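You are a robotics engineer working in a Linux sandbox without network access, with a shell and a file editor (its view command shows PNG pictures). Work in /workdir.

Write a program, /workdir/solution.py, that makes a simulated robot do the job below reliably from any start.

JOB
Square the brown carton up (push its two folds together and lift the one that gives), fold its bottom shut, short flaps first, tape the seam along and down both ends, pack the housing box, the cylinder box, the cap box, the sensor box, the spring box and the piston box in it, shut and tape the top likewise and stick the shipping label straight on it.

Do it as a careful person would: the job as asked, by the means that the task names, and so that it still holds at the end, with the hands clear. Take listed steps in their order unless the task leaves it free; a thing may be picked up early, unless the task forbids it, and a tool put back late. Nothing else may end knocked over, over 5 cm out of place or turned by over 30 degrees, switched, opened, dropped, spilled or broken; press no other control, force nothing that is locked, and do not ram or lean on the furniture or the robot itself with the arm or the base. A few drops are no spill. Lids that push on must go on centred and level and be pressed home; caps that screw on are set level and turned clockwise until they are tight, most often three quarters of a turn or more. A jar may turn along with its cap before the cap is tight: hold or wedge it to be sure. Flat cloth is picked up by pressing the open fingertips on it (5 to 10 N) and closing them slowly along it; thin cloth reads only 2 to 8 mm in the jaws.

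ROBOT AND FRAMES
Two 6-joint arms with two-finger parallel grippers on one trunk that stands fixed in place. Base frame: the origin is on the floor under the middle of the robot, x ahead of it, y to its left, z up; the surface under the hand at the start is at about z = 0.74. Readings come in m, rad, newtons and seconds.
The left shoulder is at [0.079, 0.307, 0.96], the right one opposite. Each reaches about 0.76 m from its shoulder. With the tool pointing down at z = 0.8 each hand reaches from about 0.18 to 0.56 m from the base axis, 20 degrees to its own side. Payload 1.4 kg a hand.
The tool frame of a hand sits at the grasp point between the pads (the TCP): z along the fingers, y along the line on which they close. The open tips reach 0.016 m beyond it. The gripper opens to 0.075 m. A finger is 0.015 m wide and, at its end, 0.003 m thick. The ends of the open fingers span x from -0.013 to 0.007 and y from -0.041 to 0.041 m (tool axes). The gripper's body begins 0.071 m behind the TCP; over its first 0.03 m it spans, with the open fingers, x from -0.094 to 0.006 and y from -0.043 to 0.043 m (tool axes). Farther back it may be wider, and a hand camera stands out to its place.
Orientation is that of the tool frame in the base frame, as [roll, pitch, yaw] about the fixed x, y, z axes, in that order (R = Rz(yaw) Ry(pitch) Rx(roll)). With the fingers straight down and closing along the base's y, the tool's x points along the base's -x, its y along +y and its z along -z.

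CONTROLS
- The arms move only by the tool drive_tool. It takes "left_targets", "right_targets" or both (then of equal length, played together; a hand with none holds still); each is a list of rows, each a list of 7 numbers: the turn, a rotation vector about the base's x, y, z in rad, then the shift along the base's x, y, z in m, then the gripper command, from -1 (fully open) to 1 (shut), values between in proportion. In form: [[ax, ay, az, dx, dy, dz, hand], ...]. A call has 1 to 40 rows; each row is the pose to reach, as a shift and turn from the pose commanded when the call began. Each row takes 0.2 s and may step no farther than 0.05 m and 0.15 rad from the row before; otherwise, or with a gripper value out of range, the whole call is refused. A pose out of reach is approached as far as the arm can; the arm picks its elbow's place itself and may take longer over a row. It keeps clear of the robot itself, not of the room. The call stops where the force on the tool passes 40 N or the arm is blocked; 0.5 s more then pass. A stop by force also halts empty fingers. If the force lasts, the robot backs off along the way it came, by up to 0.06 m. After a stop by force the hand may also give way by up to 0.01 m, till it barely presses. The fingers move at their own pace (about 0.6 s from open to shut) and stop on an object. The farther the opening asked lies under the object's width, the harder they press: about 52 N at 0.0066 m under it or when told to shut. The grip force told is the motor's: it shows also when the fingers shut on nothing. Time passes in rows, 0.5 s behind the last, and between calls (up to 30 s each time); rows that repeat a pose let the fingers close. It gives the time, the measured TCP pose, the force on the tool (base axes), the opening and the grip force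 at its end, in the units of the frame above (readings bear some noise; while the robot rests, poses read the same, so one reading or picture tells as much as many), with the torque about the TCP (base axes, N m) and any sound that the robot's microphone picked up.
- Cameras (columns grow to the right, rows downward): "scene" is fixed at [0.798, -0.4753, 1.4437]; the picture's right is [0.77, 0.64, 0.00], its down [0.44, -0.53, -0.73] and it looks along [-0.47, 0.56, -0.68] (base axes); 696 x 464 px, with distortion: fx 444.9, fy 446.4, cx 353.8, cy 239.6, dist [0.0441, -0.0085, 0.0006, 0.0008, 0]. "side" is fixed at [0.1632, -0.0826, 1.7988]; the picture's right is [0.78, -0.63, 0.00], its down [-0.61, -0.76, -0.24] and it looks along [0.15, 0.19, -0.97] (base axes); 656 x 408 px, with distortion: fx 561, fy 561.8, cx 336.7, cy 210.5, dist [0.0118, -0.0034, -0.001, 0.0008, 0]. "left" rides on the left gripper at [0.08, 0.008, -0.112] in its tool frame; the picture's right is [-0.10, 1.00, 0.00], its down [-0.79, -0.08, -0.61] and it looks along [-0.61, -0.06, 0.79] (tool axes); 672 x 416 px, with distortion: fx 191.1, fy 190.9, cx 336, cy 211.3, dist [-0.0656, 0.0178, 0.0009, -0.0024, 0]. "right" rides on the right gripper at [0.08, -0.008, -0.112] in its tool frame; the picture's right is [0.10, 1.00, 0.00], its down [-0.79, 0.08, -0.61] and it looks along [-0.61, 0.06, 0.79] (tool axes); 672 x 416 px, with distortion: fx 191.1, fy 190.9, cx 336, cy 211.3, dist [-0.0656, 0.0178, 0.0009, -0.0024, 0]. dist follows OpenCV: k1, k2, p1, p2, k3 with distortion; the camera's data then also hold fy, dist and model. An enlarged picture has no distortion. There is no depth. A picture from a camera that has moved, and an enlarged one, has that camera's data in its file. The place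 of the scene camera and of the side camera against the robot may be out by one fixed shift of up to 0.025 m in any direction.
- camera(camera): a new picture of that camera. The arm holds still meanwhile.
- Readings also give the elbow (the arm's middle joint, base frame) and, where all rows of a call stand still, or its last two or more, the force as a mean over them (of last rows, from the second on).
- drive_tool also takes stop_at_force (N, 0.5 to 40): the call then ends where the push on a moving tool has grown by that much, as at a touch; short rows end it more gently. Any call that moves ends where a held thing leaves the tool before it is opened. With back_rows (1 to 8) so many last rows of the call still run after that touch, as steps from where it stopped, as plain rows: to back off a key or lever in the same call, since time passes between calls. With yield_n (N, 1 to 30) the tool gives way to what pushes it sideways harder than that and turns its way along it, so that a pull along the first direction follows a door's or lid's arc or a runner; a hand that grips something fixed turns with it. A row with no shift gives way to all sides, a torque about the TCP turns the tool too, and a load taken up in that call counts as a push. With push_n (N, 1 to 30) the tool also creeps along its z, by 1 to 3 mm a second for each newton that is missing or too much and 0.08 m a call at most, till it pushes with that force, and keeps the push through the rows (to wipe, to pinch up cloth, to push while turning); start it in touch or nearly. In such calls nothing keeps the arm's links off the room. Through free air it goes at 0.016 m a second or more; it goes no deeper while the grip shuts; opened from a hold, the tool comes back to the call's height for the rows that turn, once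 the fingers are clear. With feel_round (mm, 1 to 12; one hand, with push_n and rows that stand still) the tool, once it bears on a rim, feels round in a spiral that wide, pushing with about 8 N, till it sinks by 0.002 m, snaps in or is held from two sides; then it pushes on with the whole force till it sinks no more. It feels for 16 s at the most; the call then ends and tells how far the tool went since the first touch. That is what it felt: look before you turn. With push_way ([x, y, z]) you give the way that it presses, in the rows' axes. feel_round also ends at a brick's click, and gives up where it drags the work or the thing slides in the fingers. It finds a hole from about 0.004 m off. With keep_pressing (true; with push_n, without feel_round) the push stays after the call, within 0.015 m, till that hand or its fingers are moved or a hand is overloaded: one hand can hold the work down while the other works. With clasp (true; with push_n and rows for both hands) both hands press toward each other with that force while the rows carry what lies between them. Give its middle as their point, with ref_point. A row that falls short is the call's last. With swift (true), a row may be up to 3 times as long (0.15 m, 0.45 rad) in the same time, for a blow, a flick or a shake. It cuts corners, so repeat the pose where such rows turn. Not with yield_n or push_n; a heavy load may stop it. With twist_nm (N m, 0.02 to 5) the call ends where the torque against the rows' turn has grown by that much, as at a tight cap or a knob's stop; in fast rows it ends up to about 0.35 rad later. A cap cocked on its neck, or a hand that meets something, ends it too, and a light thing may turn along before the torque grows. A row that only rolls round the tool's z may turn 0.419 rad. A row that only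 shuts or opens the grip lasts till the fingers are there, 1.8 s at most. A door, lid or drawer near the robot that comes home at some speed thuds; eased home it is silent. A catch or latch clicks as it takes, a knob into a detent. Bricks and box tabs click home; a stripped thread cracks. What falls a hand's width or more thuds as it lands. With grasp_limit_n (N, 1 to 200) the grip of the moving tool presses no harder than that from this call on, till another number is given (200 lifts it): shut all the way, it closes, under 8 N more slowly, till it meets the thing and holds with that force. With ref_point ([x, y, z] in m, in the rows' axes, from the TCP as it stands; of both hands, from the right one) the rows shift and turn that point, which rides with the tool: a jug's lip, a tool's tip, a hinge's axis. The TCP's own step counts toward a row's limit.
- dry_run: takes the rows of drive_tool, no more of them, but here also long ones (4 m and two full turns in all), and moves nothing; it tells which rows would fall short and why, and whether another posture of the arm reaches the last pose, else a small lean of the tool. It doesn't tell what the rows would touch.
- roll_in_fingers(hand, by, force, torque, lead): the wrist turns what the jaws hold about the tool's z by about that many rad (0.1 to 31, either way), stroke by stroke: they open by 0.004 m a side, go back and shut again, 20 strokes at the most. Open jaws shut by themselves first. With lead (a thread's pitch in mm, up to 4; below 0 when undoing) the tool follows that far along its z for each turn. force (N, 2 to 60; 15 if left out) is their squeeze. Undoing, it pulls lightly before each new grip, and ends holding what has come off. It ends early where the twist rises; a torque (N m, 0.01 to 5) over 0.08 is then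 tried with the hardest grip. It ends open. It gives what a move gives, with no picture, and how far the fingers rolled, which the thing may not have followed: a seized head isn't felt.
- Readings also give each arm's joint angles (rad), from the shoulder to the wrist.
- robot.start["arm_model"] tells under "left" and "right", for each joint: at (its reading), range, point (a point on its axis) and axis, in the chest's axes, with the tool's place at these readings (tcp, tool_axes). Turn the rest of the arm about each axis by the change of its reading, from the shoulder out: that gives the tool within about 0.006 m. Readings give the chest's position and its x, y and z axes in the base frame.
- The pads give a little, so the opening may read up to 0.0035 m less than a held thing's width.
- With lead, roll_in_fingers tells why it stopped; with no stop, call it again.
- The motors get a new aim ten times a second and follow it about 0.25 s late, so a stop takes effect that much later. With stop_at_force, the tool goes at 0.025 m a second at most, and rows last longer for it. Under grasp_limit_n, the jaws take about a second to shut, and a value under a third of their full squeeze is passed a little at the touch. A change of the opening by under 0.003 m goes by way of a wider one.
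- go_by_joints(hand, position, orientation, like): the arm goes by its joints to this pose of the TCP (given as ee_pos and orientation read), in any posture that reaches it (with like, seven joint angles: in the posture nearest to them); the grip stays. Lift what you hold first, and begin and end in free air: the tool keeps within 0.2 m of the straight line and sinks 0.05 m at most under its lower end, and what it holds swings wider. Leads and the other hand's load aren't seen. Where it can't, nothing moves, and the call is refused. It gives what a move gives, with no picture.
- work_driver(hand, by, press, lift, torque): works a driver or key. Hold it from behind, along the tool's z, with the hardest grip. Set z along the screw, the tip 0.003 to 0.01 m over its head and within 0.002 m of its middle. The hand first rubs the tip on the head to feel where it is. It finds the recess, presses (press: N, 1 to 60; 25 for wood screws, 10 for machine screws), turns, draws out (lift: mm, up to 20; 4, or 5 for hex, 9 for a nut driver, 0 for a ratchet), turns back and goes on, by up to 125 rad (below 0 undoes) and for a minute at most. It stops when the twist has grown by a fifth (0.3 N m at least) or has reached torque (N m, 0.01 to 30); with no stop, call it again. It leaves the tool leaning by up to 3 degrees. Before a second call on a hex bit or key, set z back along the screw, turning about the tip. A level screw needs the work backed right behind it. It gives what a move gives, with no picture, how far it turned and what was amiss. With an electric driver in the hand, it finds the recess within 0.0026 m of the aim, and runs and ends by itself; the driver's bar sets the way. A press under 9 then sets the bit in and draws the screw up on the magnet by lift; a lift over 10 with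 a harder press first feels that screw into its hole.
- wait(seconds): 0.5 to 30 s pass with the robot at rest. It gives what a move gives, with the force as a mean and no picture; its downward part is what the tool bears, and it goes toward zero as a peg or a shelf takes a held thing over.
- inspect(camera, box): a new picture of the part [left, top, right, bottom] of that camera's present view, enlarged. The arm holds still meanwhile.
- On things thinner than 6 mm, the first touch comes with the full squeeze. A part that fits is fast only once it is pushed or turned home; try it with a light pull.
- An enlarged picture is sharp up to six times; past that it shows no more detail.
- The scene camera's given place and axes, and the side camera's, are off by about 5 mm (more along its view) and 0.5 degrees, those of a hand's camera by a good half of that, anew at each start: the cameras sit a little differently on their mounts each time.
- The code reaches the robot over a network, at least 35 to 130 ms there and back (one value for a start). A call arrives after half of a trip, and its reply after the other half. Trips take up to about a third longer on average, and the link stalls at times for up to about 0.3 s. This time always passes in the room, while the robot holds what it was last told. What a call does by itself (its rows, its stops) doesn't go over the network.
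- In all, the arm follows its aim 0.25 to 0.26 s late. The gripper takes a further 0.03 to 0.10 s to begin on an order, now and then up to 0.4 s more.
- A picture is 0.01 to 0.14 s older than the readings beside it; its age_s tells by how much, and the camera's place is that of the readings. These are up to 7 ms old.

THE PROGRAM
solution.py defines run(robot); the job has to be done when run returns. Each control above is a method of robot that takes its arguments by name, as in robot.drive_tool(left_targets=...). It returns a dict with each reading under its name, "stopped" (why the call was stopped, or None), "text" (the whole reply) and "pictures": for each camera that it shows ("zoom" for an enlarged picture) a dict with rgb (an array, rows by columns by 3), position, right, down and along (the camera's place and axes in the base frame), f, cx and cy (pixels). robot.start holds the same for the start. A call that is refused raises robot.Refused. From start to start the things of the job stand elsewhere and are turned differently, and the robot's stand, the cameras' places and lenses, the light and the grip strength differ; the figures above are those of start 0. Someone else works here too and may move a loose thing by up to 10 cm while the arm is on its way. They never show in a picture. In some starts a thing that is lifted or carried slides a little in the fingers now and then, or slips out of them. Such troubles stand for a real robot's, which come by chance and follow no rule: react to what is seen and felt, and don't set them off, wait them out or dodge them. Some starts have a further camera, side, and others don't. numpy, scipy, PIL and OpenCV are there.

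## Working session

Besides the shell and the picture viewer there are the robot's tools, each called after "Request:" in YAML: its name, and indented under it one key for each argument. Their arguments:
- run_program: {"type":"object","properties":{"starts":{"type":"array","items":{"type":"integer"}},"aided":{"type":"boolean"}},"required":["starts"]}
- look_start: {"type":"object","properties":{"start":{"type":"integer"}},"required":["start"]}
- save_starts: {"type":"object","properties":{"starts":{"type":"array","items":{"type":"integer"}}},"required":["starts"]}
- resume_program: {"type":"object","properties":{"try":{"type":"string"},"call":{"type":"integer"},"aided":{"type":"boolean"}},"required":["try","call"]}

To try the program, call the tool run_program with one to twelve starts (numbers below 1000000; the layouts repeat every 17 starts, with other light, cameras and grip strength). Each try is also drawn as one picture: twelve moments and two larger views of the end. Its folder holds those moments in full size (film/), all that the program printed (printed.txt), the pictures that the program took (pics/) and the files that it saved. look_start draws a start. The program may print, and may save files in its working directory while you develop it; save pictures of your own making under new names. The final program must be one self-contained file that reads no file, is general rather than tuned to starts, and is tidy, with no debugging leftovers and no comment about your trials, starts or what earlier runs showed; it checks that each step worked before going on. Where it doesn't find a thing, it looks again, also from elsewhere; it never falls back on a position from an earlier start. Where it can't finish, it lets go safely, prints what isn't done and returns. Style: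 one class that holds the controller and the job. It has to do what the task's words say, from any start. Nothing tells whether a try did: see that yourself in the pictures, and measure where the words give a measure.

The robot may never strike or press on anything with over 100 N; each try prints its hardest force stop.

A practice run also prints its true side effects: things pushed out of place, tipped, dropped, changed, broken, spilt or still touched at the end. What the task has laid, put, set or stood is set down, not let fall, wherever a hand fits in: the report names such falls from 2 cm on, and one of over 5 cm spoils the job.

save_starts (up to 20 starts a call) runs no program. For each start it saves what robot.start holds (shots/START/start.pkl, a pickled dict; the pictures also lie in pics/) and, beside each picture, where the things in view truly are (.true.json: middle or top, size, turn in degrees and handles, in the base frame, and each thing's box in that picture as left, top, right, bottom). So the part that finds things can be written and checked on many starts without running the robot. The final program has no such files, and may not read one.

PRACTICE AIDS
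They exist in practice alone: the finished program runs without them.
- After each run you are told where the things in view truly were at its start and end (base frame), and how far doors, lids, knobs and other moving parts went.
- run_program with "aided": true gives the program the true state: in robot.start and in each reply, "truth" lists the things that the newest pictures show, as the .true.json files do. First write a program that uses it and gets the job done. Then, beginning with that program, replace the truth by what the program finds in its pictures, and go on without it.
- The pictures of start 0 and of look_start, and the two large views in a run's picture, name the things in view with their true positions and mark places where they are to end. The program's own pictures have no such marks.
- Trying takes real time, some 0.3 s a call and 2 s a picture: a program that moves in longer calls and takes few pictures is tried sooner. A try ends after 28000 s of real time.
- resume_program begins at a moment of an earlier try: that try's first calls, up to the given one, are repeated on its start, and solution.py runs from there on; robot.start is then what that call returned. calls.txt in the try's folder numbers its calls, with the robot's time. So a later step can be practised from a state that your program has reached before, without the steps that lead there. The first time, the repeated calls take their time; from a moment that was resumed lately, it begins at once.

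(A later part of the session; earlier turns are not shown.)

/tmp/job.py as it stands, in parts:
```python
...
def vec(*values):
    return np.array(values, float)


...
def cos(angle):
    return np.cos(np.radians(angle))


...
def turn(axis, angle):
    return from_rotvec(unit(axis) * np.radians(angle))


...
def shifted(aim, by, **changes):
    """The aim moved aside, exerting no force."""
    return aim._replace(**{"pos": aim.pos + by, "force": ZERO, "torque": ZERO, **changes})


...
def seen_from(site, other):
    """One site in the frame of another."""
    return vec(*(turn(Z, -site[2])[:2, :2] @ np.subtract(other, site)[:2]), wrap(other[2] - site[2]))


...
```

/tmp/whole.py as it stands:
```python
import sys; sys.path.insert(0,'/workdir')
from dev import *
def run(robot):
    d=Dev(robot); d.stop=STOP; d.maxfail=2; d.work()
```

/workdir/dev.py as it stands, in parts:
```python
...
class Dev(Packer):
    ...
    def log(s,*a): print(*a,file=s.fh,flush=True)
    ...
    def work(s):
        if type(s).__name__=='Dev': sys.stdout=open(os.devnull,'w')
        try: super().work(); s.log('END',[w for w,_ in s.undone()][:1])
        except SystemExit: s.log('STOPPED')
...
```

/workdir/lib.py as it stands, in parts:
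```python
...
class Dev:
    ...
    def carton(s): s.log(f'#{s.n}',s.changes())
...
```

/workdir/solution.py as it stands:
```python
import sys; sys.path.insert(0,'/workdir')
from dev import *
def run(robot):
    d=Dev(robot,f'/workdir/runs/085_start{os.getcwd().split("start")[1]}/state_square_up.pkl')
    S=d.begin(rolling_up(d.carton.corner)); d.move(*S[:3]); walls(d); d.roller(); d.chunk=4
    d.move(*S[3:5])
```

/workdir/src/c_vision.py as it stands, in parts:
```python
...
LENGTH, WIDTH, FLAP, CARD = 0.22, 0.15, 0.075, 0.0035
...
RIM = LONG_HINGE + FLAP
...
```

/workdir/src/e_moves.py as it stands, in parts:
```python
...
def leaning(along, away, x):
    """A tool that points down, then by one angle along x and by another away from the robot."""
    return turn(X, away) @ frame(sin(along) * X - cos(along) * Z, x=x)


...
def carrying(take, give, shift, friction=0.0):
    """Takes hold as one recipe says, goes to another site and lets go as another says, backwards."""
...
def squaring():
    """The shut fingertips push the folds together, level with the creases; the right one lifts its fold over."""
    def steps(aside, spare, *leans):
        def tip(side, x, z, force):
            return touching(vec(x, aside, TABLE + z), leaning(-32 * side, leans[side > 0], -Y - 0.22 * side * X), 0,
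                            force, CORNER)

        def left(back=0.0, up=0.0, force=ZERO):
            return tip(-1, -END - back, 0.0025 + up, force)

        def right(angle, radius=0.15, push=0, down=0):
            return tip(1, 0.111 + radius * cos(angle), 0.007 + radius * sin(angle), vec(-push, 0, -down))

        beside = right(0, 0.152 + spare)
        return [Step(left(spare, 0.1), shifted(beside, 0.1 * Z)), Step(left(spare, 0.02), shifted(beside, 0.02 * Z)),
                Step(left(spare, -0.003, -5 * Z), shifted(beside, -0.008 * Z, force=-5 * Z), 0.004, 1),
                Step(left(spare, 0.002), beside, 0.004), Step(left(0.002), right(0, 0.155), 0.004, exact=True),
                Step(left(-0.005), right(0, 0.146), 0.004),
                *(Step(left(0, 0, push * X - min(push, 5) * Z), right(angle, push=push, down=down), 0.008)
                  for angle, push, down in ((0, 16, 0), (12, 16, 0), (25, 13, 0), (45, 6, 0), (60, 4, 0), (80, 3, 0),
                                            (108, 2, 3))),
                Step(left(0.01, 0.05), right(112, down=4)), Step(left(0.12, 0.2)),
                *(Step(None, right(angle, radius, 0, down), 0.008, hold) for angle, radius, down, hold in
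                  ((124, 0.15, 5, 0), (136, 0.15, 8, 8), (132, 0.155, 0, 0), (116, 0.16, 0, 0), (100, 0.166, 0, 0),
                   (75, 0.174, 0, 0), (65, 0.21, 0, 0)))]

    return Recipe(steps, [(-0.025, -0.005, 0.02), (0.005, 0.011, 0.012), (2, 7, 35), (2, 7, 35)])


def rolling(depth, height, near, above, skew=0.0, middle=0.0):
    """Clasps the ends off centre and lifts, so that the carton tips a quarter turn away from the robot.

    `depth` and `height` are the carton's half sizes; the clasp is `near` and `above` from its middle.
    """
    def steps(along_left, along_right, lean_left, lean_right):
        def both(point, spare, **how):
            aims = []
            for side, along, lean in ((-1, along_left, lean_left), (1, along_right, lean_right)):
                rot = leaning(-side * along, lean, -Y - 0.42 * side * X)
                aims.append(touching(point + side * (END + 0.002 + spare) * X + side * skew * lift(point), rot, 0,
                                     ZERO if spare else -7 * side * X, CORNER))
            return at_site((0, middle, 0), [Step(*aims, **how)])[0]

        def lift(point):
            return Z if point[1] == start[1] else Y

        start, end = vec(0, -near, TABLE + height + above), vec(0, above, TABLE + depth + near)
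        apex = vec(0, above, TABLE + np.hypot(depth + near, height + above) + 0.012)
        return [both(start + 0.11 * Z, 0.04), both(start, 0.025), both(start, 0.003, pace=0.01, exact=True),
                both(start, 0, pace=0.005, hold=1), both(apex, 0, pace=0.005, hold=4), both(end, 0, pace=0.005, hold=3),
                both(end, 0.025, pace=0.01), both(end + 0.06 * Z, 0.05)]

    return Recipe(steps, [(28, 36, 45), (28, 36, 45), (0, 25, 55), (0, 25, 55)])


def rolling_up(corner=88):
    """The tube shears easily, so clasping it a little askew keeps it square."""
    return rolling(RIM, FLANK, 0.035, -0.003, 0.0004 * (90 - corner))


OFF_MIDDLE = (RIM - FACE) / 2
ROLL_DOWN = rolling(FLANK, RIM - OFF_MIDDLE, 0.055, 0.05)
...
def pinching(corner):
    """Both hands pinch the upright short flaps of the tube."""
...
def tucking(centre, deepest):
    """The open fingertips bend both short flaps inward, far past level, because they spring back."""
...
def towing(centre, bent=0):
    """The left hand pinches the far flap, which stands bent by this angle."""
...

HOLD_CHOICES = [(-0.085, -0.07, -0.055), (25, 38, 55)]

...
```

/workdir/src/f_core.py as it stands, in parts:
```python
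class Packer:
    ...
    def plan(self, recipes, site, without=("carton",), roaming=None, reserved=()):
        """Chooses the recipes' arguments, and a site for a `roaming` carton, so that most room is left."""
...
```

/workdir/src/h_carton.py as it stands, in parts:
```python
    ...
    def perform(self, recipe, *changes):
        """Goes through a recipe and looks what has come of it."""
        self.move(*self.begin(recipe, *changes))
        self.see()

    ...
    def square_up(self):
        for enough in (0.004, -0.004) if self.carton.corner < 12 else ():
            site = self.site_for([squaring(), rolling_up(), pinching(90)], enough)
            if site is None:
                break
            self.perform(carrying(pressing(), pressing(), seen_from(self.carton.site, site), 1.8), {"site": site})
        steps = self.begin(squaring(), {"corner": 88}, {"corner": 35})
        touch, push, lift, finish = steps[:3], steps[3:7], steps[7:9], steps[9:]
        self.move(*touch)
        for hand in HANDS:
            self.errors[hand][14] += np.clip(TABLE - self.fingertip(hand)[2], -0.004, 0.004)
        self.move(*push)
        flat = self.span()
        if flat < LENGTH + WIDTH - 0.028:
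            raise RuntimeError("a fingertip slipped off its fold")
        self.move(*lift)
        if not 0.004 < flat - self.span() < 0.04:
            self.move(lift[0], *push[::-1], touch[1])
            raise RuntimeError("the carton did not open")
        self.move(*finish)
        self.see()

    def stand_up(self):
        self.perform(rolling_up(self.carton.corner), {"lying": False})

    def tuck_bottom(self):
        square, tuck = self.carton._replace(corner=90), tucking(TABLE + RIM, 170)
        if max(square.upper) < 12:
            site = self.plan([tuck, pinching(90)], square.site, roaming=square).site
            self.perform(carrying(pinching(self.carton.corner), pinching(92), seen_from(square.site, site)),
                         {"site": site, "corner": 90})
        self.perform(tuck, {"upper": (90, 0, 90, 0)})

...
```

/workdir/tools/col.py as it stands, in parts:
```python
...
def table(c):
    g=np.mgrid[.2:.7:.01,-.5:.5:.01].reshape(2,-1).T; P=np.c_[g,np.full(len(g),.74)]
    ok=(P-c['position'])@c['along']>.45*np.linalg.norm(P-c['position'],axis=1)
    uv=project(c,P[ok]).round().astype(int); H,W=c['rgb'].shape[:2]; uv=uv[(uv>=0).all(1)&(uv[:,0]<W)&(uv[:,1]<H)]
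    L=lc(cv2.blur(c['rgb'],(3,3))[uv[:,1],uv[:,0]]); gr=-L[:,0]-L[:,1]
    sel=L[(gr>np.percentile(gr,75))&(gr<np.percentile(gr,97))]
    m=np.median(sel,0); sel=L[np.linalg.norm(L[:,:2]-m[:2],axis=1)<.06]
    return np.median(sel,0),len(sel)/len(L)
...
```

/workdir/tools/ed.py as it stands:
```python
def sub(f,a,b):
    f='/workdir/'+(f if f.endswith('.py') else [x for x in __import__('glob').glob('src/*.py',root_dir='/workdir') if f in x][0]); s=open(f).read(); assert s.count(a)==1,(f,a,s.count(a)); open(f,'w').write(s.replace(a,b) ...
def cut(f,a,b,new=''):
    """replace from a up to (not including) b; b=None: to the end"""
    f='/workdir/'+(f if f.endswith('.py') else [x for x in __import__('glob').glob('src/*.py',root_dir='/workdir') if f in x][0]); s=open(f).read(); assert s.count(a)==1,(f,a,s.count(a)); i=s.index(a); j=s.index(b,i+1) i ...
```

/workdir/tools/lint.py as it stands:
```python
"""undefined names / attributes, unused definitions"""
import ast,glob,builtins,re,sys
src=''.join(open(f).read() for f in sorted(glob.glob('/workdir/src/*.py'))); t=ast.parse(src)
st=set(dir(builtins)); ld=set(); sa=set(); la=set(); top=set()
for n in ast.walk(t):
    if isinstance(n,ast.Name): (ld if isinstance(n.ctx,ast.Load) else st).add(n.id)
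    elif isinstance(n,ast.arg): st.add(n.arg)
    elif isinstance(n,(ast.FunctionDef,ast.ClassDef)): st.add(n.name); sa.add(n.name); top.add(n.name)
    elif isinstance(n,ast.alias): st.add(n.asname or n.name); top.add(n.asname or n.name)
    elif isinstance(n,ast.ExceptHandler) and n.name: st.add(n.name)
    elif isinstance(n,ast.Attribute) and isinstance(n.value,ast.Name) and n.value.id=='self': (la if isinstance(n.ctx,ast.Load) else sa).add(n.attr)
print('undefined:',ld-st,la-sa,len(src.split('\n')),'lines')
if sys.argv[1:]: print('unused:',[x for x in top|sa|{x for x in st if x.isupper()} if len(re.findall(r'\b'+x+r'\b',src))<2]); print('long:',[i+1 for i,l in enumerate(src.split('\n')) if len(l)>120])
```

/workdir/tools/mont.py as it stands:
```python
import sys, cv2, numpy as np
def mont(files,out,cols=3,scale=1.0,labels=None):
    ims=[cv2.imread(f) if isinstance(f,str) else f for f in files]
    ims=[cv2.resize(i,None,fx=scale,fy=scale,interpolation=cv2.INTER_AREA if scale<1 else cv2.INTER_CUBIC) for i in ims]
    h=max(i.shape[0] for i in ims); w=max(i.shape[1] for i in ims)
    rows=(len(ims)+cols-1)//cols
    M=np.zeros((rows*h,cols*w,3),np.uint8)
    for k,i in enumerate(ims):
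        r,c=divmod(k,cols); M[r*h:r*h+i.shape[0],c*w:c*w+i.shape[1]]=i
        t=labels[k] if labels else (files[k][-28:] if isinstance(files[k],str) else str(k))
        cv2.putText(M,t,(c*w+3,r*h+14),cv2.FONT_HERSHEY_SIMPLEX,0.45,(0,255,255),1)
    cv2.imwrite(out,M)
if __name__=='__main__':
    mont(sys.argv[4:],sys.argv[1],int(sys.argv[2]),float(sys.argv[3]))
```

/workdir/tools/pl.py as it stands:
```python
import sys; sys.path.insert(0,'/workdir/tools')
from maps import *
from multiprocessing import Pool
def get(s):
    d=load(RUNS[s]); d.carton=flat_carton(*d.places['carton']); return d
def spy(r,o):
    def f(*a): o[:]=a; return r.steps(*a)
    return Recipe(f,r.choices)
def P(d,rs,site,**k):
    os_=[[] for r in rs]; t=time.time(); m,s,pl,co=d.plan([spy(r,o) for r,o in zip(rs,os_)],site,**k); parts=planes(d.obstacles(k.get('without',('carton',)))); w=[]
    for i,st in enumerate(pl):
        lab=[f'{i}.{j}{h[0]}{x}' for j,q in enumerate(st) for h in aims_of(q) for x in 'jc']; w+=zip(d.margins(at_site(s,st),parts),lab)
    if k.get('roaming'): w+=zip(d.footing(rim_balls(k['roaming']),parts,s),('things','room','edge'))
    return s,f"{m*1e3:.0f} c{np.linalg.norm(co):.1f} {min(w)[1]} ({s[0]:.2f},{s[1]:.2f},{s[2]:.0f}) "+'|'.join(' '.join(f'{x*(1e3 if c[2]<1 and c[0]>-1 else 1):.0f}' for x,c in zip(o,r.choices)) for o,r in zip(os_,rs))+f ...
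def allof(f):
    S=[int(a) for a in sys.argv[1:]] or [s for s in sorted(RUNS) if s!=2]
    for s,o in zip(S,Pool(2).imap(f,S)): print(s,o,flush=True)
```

```bash
cd /workdir && cp -r src /tmp/src_085
grep -n "^LENGTH\|^CARD\|^END\|^FLANK\|^RIM\|^FACE\|HINGE =\|^FLAP" src/c_vision.py; sed -n '/^class Carton/,/^def flat_parts/p' src/c_vision.py
cat > /tmp/e.py <<'E'
import sys; sys.path.insert(0,'/workdir/tools')
from ed import *
cut('e_moves','        def right(angle, radius=0.15, push=0, down=0):','        beside = right','''        def right(angle, radius=0.15, push=0):
            return tip(1, 0.111 + radius * cos(angle), 0.007 + radius * sin(angle), -push * X)

''')
cut('e_moves','                *(Step(left(0, 0, push * X','    return Recipe(steps, [(-0.025','''                *(Step(left(0, 0, push * X - min(push, 5) * Z), right(angle, 0.15 - angle / 25000, push), 0.008)
                  for angle, push in ((0, 16), (12, 16), (25, 13), (45, 6), (60, 4), (80, 3), (105, 2))),
                Step(left(0.01, 0.05), right(108, 0.145)), Step(left(0.12, 0.2)),
                *(Step(None, right(angle, radius), 0.008, hold) for angle, radius, hold in
                  ((125, 0.143, 0), (148, 0.143, 8), (138, 0.153, 0), (120, 0.158, 0), (100, 0.164, 0),
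                   (75, 0.172, 0), (65, 0.21, 0)))]

''')
cut('e_moves','def rolling_up(','OFF_MIDDLE =')
sub('e_moves','def rolling(depth, height, near, above, skew=0.0, middle=0.0):','def rolling(depth, height, near, above, middle=0.0):')
sub('e_moves',' + side * skew * lift(point), rot, 0,',', rot, 0,')
cut('e_moves','        def lift(point):','        start, end = vec(0, -near')
sub('e_moves','HOLD_CHOICES = [(-0.085','''HOIST_CHOICES = [(-0.04, -0.01, 0.01), (-20, 15, 50), (18, 28, 40)]


def hoisting(corner=88):
    """A finger lifts the upper near flap of the lying tube till it lines up with the hand, which then pinches it."""
    def steps(x, along, first):
        def at(tilt, opening=0, above=0.0, back=0.0, by=ZERO):
            rim = vec(0, 0.015 - back - 2 * RIM, 1.5 * CARD + WIDTH * sin(corner) + above)
            return Aim(vec(x, RIM, TABLE) + turn(X, -tilt) @ rim + by, leaning(along, 90 - max(tilt, first), -X),
                       opening, TUBE_WEIGHT * by.any() * Z)

        astride = at(0, 0.05, 0.002, -0.002)
        return [Step(shifted(astride, turn(X, -first) @ (-0.06 * Y))), Step(astride, pace=0.012, exact=True),
                Step(at(first / 2, 0.034, 0.01), pace=0.008), Step(at(first, 0.014, 0.004), pace=0.008),
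                Step(at(first), hold=4, grips=CARD), Step(at(first + 6, by=0.01 * Z), pace=0.008),
                Step(at(62, by=vec(0, -0.125, 0.022)), pace=0.008, grips=CARD)]

    return Recipe(steps, HOIST_CHOICES)


def dangling():
    """The left hand holds the upright tube by its far flap, just clear of the table."""
    def steps(x, along, _):
        *way, pinch = towing(TABLE + RIM).steps(x, along)
        return [*way, pinch, Step(shifted(pinch.left, 0.022 * Z, force=TUBE_WEIGHT * Z), pace=0.005, hold=2)]

    return Recipe(steps, HOIST_CHOICES)


HOLD_CHOICES = [(-0.085''')
sub('e_moves','HOIST_CHOICES = [','TUBE_WEIGHT = 1.5\nHOIST_CHOICES = [')
sub('h_carton','[squaring(), rolling_up(), pinching(90)]','[squaring(), hoisting()]')
cut('h_carton','    def stand_up(self):','    def tuck_bottom','''    def stand_up(self):
        site = self.plan([tucking(TABLE + RIM, 170), pinching(90), dangling()], TUCKING_SITE,
                         roaming=self.carton._replace(lying=False)).site
        self.perform(carrying(hoisting(self.carton.corner), dangling(), seen_from(self.carton.site, site)),
                     {"site": site, "lying": False})

''')
E
python /tmp/e.py && python tools/lint.py x
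cat > /tmp/t1.py <<'E'
import sys; sys.path.insert(0,'/workdir/tools')
from pl import *
def f(s):
    d=get(s); d.log=lambda *a:0; c=d.carton; R=[squaring(),hoisting()]; site=c.site
    a=P(d,R,c.site)[1]
    if int(a.split()[0])<4: site,b=P(d,R,c.site,roaming=c); a=a[:32]+'\n   -> '+b
    d.carton=c=c._replace(site=site,corner=87)
    s2,b=P(d,[tucking(TABLE+RIM,170),pinching(90),dangling()],TUCKING_SITE,roaming=c._replace(lying=False))
    return a+'\n   '+b[:32]+' || '+P(d,[carrying(hoisting(),dangling(),seen_from(site,s2))],site)[1]
allof(f)
E
cd /tmp; time python t1.py
```

```text
29:LENGTH, WIDTH, FLAP, CARD = 0.22, 0.15, 0.075, 0.0035
30:SHORT_HINGE, LONG_HINGE = 0.042, 0.0455
31:END = LENGTH / 2 + CARD
32:FLANK = WIDTH / 2 + CARD
33:RIM = LONG_HINGE + FLAP
34:FACE = LONG_HINGE + CARD / 2
37:FLAPS = [block(-half + 0.003, half - 0.003, -CARD / 2, CARD / 2, 0, FLAP) for half in (WIDTH / 2, LENGTH / 2)]
class Carton(NamedTuple):
    """How the carton is: `upper` are the folds of the flaps that face up, or the robot while it lies."""
    site: np.ndarray
    corner: float = 2
    upper: tuple = (0, 0, 0, 0)
    lower: float = 0
    lying: bool = True

    def centre(self):
        if self.lying:
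            slant = cos(self.corner) * heading(self.site[2]) + sin(self.corner) * Z
            return vec(*self.site[:2], TABLE + CARD) + WIDTH / 2 * slant
        return vec(*self.site[:2], TABLE + (FACE if self.lower else RIM))

    def parts(self):
        axes = turn(Z, self.site[2]) @ turn(X, 90 * self.lying)
        return carton_parts(self.centre(), axes, self.corner, self.upper, [self.lower] * 4)


def flat_carton(x, y, yaw):
    """The flat carton with its middle at x, y. A carton's site is the middle of what it rests on."""
    return Carton(vec(x, y, yaw) - WIDTH / 2 * heading(yaw))


@lru_cache(64)
def flat_parts(x, y, yaw):
undefined: set() {'corner', 'lower', 'site', 'lying', 'upper'} 2050 lines
unused: ['__init__']
long: [224, 1048, 1499, 1538, 1663]
0 -60 c124.4 0.2lc (0.28,0.08,-26)
   -> 10 c0.7 0.2rc (0.37,0.09,-97) -11 9 19 23|-9 16 37 9s
   12 c0.2 1.0rj (0.34,0.06,-81) 3  || 11 c0.4 0.1lj (0.37,0.09,-97) 6 22 39 0s
1 -4 c3.8 0.2rc (0.49,0.01,-82) -2
   -> 12 c0.1 0.3rc (0.43,-0.01,-90) -6 11 8 7|-10 16 28 4s
   12 c0.2 2.0lj (0.36,0.05,-90) 3  || 12 c0.2 0.13lj (0.43,-0.01,-90) -10 35 28 0s
3 12 c0.5 0.2rc (0.44,0.06,-109) -18 11 28 17|-9 5 30 1s
   12 c0.2 0.0rj (0.36,0.09,-80) 4  || 11 c0.3 0.0lj (0.44,0.06,-109) -9 24 37 0s
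4 -4 c5.7 0.2rc (0.37,-0.03,-101) 
   -> 9 c0.5 0.2lc (0.36,-0.03,-73) 2 11 9 12|-2 12 36 5s
   11 c0.3 0.0lj (0.30,0.01,-96) 1  || 11 c0.4 0.0lc (0.36,-0.03,-73) -6 32 38 0s
5 11 c0.2 0.2lc (0.47,0.01,-93) -6 11 14 7|-10 15 28 1s
   12 c0.2 2.0lj (0.39,0.07,-79) 1  || 12 c0.1 0.13lj (0.47,0.01,-93) -7 29 29 0s
6 -2 c3.9 0.2rc (0.49,-0.07,-93) 1
   -> 11 c0.2 0.14lj (0.40,-0.02,-103) -7 11 9 7|-8 22 30 5s
   12 c0.2 2.0lj (0.38,0.01,-84) 3  || 12 c0.2 0.0lj (0.40,-0.02,-103) -4 32 29 0s
7 11 c0.5 0.2rc (0.44,-0.13,-92) -16 11 7 28|-12 35 28 1s
   11 c0.6 1.0lj (0.41,-0.09,-82) - || 12 c0.4 0.13lj (0.44,-0.13,-92) -18 49 28 0s
8 -2 c5.0 0.2lc (0.46,-0.04,-93) -
   -> 12 c0.2 1.0lc (0.40,-0.07,-105) -6 11 8 12|-11 19 32 8s
   12 c0.1 0.0rj (0.31,-0.00,-84) 3 || 12 c0.1 0.0lc (0.40,-0.07,-105) -5 23 31 1s
9 3 c1.7 0.2rc (0.43,-0.01,-81) -2
   -> 12 c0.1 0.7rj (0.40,0.00,-91) -5 11 7 8|-10 15 28 5s
   10 c0.5 0.0rj (0.35,0.01,-88) 9  || 12 c0.2 0.0lc (0.40,0.00,-91) -5 30 29 0s
10 7 c1.0 1.1lc (0.34,0.17,-91) -5 11 17 7|-34 3 40 2s
   11 c0.3 0.0rj (0.28,0.09,-68) 6  || 3 c1.7 0.1lc (0.34,0.17,-91) -25 8 39 1s
12 -1 c2.9 0.14lc (0.39,0.19,-81) -
   -> 11 c0.2 0.7rj (0.38,0.13,-69) -2 11 11 12|-6 23 31 5s
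   12 c0.2 1.0rj (0.35,0.07,-78) 4  || 12 c0.1 0.0lc (0.38,0.13,-69) -5 21 31 0s
13 -2 c3.6 0.2rc (0.43,0.04,-98) 20
   -> 6 c1.5 things (0.39,-0.00,-110) -8 10 7 12|-8 29 34 9s
   11 c0.2 0.0rj (0.33,0.04,-75) 6  || 12 c0.1 0.15lj (0.39,-0.00,-110) -7 19 31 0s
14 -1 c3.1 0.0rj (0.49,0.02,-61) -2
   -> 10 c0.5 0.2lc (0.51,0.03,-85) 3 8 15 14|-11 22 28 5s
   12 c0.4 2.0lj (0.38,-0.03,-83) - || 12 c0.2 0.13lj (0.51,0.03,-85) -11 37 28 0s
15 -83 c94.6 0.0rj (0.46,-0.10,-47)
   -> 9 c0.7 0.2lc (0.42,-0.09,-87) -8 8 25 12|-14 22 28 4s
   11 c0.4 0.0rj (0.40,-0.06,-88) 3 || 12 c0.3 0.13lj (0.42,-0.09,-87) -14 47 28 0s
16 7 c0.8 0.2rc (0.35,0.10,-93) -15 10 7 28|-12 9 38 1s
   11 c0.3 0.0rj (0.26,0.09,-67) 7  || 11 c0.3 0.1lc (0.35,0.10,-93) -13 10 38 0s
real	1m18.184s
user	2m34.136s
sys	0m0.123s
```

```bash
cd /workdir && cat > /tmp/e.py <<'E'
import sys; sys.path.insert(0,'/workdir/tools')
from ed import *
sub('e_moves','rim = vec(0, 0.015 - back','rim = vec(WIDTH * cos(corner), 0.015 - back')
E
python /tmp/e.py; cat > /tmp/res.py <<'E'
import sys; sys.path.insert(0,'/workdir')
from dev import *
def run(robot):
    d=Dev(robot,'/workdir/runs/'+STATE); d.stop=STOP; d.maxfail=MAXF; d.chunk=CHUNK; d.work()
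E
cat > tools/res.sh <<'E'
# res.sh RUN STATE STOP [maxfail] [chunk]
(cat /tmp/res.py; echo "STATE='$1/state_$2.pkl'; STOP='$3'; MAXF=${4:-0}; CHUNK=${5:-40}") > /workdir/solution.py; grep "=== $2 " /workdir/runs/$1/log.txt
E
cp /tmp/res.py /tmp/whole.py tools/; sh tools/res.sh 085_start71 square_up tuck_bottom 0 10
```

```text
=== square_up call 64 t=195 real=291 cpu=26
```

Request:
resume_program:
  try: "085_start71"
  call: 64
  aided: true

```text
start 71: the program ran to its end; ended at 257 s after 22 calls; force stops 0; side effects: none; picture: runs/087_start71/film.png
truly, at the start (base frame, m): housing box middle [0.52, 0.457, 0.763], turned -84.0 degrees; brown carton inside top [0.408, 0.073, 0.818], turned -110.0 degrees; cylinder box middle [0.528, 0.327, 0.765], turned -89.0 degrees; cap box middle [0.44, 0.452, 0.766], turned -87.0 degrees; sensor box middle [0.449, 0.322, 0.761], turned -83.0 degrees; spring box middle [0.367, 0.447, 0.762], turned -82.0 degrees; piston box middle [0.376, 0.317, 0.763], turned -88.0 degrees; shipping label middle [0.601, -0.294, 0.815], turned -72.0 degrees; brown carton back bottom flap middle [0.317, -0.053, 0.751], turned to 0.0 degrees (shut 90.0, open 0.0); brown carton front bottom flap middle [0.367, 0.088, 0.742], turned to 0.0 degrees (shut 90.0, open 0.0); brown carton right bottom flap middle [0.308, -0.087, 0.744], turned to -0.0 degrees (shut 90.0, open 0.0); brown carton left bottom flap middle [0.382, 0.12, 0.748], turned to 0.0 degrees (shut 90.0, open 0.0); brown carton back wall middle [0.396, -0.081, 0.751], turned to 178.0 degrees (shut 90.0, open 0.0); brown carton right wall middle [0.384, -0.114, 0.744], turned to 2.0 degrees (shut 90.0, open 0.0); brown carton left wall middle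 [0.457, 0.093, 0.748], turned to 2.0 degrees (shut 90.0, open 0.0); order board middle [0.44, 0.383, 0.744], turned -86.0 degrees
truly, at the end (base frame, m): brown carton middle [0.308, 0.098, 0.861], turned -82.0 degrees; housing box middle [0.52, 0.457, 0.763], turned -84.0 degrees; brown carton inside top [0.384, 0.109, 0.901], turned -82.0 degrees; cylinder box middle [0.528, 0.327, 0.765], turned -89.0 degrees; cap box middle [0.44, 0.452, 0.766], turned -87.0 degrees; sensor box middle [0.449, 0.322, 0.761], turned -83.0 degrees; spring box middle [0.367, 0.447, 0.762], turned -82.0 degrees; piston box middle [0.376, 0.317, 0.763], turned -88.0 degrees; shipping label middle [0.601, -0.294, 0.815], turned -72.0 degrees; brown carton left bottom flap middle [0.37, 0.207, 0.941], turned to 1.2 degrees (shut 90.0, open 0.0); brown carton right bottom flap middle [0.4, -0.013, 0.941], turned to -0.0 degrees (shut 90.0, open 0.0); brown carton left wall middle [0.37, 0.208, 0.861], turned to 81.2 degrees (shut 90.0, open 0.0); brown carton right wall middle [0.4, -0.013, 0.861], turned to 81.2 degrees (shut 90.0, open 0.0); brown carton front bottom flap middle [0.308, 0.098, 0.945], turned to 0.1 degrees (shut 90.0, open 0.0); brown carton back bottom flap middle [0.461, 0.096, 0.945], turned to 0.7 degrees (shut 90.0, open 0.0); brown carton left top flap middle [0.37, 0.208, 0.782], turned to -0.0 degrees (shut 90.0, open 0.0)
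truly, parts that move: brown carton back bottom flap turns from 90 (shut) to 0 (open) degrees: 0 at the start, -1.5 to 0.7 on the way, 0.7 at the end; brown carton front bottom flap turns from 90 (shut) to 0 (open) degrees: 0 at the start, 0 to 0.1 on the way, 0.1 at the end; brown carton right bottom flap turns from 90 (shut) to 0 (open) degrees: -0 at the start, -0 to -0 on the way, -0 at the end; brown carton left bottom flap turns from 90 (shut) to 0 (open) degrees: 0 at the start, 0 to 1.3 on the way, 1.2 at the end; brown carton back wall turns from 90 (shut) to 0 (open) degrees: 178 at the start, 47.5 to 178 on the way, 98.8 at the end; brown carton right wall turns from 90 (shut) to 0 (open) degrees: 2 at the start, 2 to 132.5 on the way, 81.2 at the end; brown carton left wall turns from 90 (shut) to 0 (open) degrees: 2 at the start, 2 to 132.5 on the way, 81.2 at the end; brown carton back top flap turns from 90 (shut) to 0 (open) degrees: 0 at the start, 0 to 0 on the way, 0 at the end
```

```bash
cd /workdir && cat runs/087*/log.txt; echo; grep -B14 "=== fail398" runs/085_start68/log.txt | cut -c1-250; echo; grep -B12 "=== fail151" runs/085_start81/log.txt | cut -c1-200; ls runs/085_start81/fit151*
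```

```text
   plan tucking pinchin danglin m12 [383 83 -82] 4s
   fit3 0.83 [472 97 -108] c83 [-1 -3 0 0] err[1 -2 -1 0]
#71 perform LF[-4 1 1] 
#72 perform Le[-2 0 -4] carton[481 100 768 -108 13]
#73 perform Le[-1 -1 -3]F[-4 1 -2] carton[494 95 800 -108 30]
#74 perform L op2.6 carton[498 94 810 -108 35]
#75 perform Le[1 -1 3]F[-6 1 -4] op2.6 carton[437 114 859 -108 56]
#76 perform Le[2 -2 3] op2.6 carton[421 119 867 -108 60]
#77 perform L op2.6 carton[309 97 878 -83 88]
#78 perform L op2.6 carton[308 98 861 -82 90] lw=81
#79 perform LF[-5 1 -2] 
#80 perform LF[-8 2 -5] 
   fit4 0.62 [382 94 -82] c83 [-2 0 2 0] err[-1 -1 0 0]
   fit4W 0.62 [382 94 -82] c83 [-2 0 2 0] err[-1 -1 0 0]
=== stand_up call 86 t=257 real=65 cpu=10
STOPPED

#385 perform Le[-18 18 -9]F[-2 1 17] R 
   fit4 0.73 [467 -87 -41] c93 [87 95 94 92] err[1 0 0 1]
   fit4 0.70 [466 -87 -41] c94 [97 57 92 58] err[0 0 0 1]
   fit4 0.68 [466 -87 -41] c93 [98 94 92 7] err[0 0 0 1]
   fit4 0.66 [466 -87 -41] c94 [97 57 94 6] err[0 0 0 1]
   fit4 0.61 [467 -87 -41] c93 [99 25 92 57] err[1 0 0 1]
   fit4 0.54 [468 -86 -42] c93 [77 3 76 5] err[2 1 0 0]
   plan taking_ m-5  0s
#392 approac Re[-1 1 -4]  !! right hand out of reach, approached as far as the arm can: row 14 (row 14: the arm would meet the robot's body; short by 0.005 m and 0.087 rad)
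#398 take Re[2 6 66]  !! right hand out of reach, approached as far as the arm can: row 1 (row 1: the arm would meet the robot's body; short by 0.037 m and 0.035 rad)
#398 take Re[2 6 66]  !! right hand out of reach, approached as far as the arm can: row 1 (row 1: the arm would meet the robot's body; short by 0.037 m and 0.035 rad)
#398 take Re[2 6 66]  !! right hand out of reach, approached as far as the arm can: row 1 (row 1: the arm would meet the robot's body; short by 0.037 m and 0.035 rad)
#398 take Re[2 6 66]  !! right hand out of reach, approached as far as the arm can: row 1 (row 1: the arm would meet the robot's body; short by 0.037 m and 0.035 rad)
FAIL seal-top RuntimeError('the right hand cannot reach where it should') seal:1871 take:1830 move:1259 drive:45
=== fail398 call 398 t=1158 real=1550 cpu=183

#144 perform L op2.5 R 
#145 perform Le[-4 4 -9]F[5 7 5] op31.1 Re[0 -7 -2]F[0 -2 16] carton[349 -59 861 -40 90] fbf=90 kbf=63
#146 perform Le[-5 10 -7]F[0 2 18] R kbf=90
   fit4 0.55 [395 -4 -40] c89 [79 85 89 85] err[1 -4 0 -1]
   fit4 0.52 [394 -3 -40] c90 [100 56 91 52] err[1 -4 0 -1]
   fit4 0.50 [395 -3 -40] c89 [101 89 80 21] err[1 -4 0 -1]
   fit4 0.46 [394 -3 -40] c89 [100 24 87 51] err[1 -4 0 -1]
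   fit4W 0.55 [395 -4 -40] c89 [79 87 89 85] err[1 -4 0 -1]
   fit4W 0.56 [395 -4 -40] c89 [85 56 92 53] err[1 -4 0 -1]
   fit4W 0.50 [395 -3 -40] c89 [101 89 80 21] err[1 -4 0 -1]
   fit4W 0.46 [394 -3 -40] c89 [100 24 87 51] err[1 -4 0 -1]
FAIL seal-bottom RuntimeError('the long flaps did not shut') seal:1868
=== fail151 call 151 t=457 real=738 cpu=127
runs/085_start81/fit151_32.jpg
runs/085_start81/fit151_33.jpg
runs/085_start81/fit151_34.jpg
runs/085_start81/fit151_35.jpg
runs/085_start81/fit151_36.jpg
runs/085_start81/fit151_37.jpg
runs/085_start81/fit151_38.jpg
runs/085_start81/fit151_39.jpg
runs/085_start81/fit151_40.jpg
runs/085_start81/fit151_41.jpg
runs/085_start81/fit151_42.jpg
runs/085_start81/fit151_43.jpg
```

```bash
cd /workdir && sed -n '/^def colour_cast/,/^def mosaic/p;' src/c_vision.py | head -190; grep -n "^def " src/c_vision.py; python tools/mont.py v/a.png 1 1 runs/085_start81/fit151_32.jpg runs/085_start81/fit151_39.jpg
```

```text
def colour_cast(view, tone):
    """A camera's colour cast and brightness, told by the green top of the table."""
    near = (np.abs(FLOOR[..., 0] - 0.45) < 0.25) & (np.abs(FLOOR[..., 1]) < 0.5)
    tones = from_above(view, tone, TABLE)[near & (from_above(view, np.ones_like(tone[..., 0]), TABLE) > 0.99)]
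    green = -tones[:, 0] - tones[:, 1]
    rough = np.median(tones[(green > np.percentile(green, 75)) & (green < np.percentile(green, 97))], 0)
    table = np.median(tones[np.linalg.norm(tones[:, :2] - rough[:2], axis=1) < 0.06], 0)
    return (table - TABLE_TONE).astype(np.float32)

8:def prism(corners, low, high):
21:def block(x0, x1, y0, y1, z0, z1):
25:def disc(x, y, radius, low, high):
40:def carton_parts(centre, axes, corner=90, upper=(0, 0, 0, 0), lower=(0, 0, 0, 0)):
76:def flat_carton(x, y, yaw):
82:def flat_parts(x, y, yaw):
96:def box_parts(name, x, y, yaw, foot=BOARD_TOP):
100:def board_parts(x, y, yaw):
112:def gun_parts(pos, rot):
116:def lying_gun(x, y, yaw):
126:def label_parts(middle, slope, x, y, yaw):
131:def feeder_parts(x, y, yaw):
158:def ramp(value, edge, width):
162:def likeness(view, colour):
181:def project(view, points, pose=None):
195:def rays(view, pixels):
205:def sample(image, pixels):
213:def first_hits(origin, ways, parts):
227:def outline(view, parts, screens=(), spacing=0.008):
268:def on_parts(parts, owner, local):
274:def match(view, parts, edges, reach):
303:def sightings(view, parts, reach, screens=(), spacing=0.008):
310:def misses(view, parts, edges, pose=None):
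317:def fit(views, model, guess, spread, reaches=(0.02, 0.012, 0.007, 0.004), screens=(), pose_of=None):
352:def search(views, model, middle, radius, yaws, screens=(), step=0.006):
377:def from_above(view, image, height):
382:def on_floor(grid, points):
386:def mosaic(views, colour, height):
392:def patches(cover, width, region, count):
403:def best_views(views, point, radius, count):
413:def footprint(parts, margin=0.0):
423:def depth_within(cells):
428:def colour_cast(view, tone):
```

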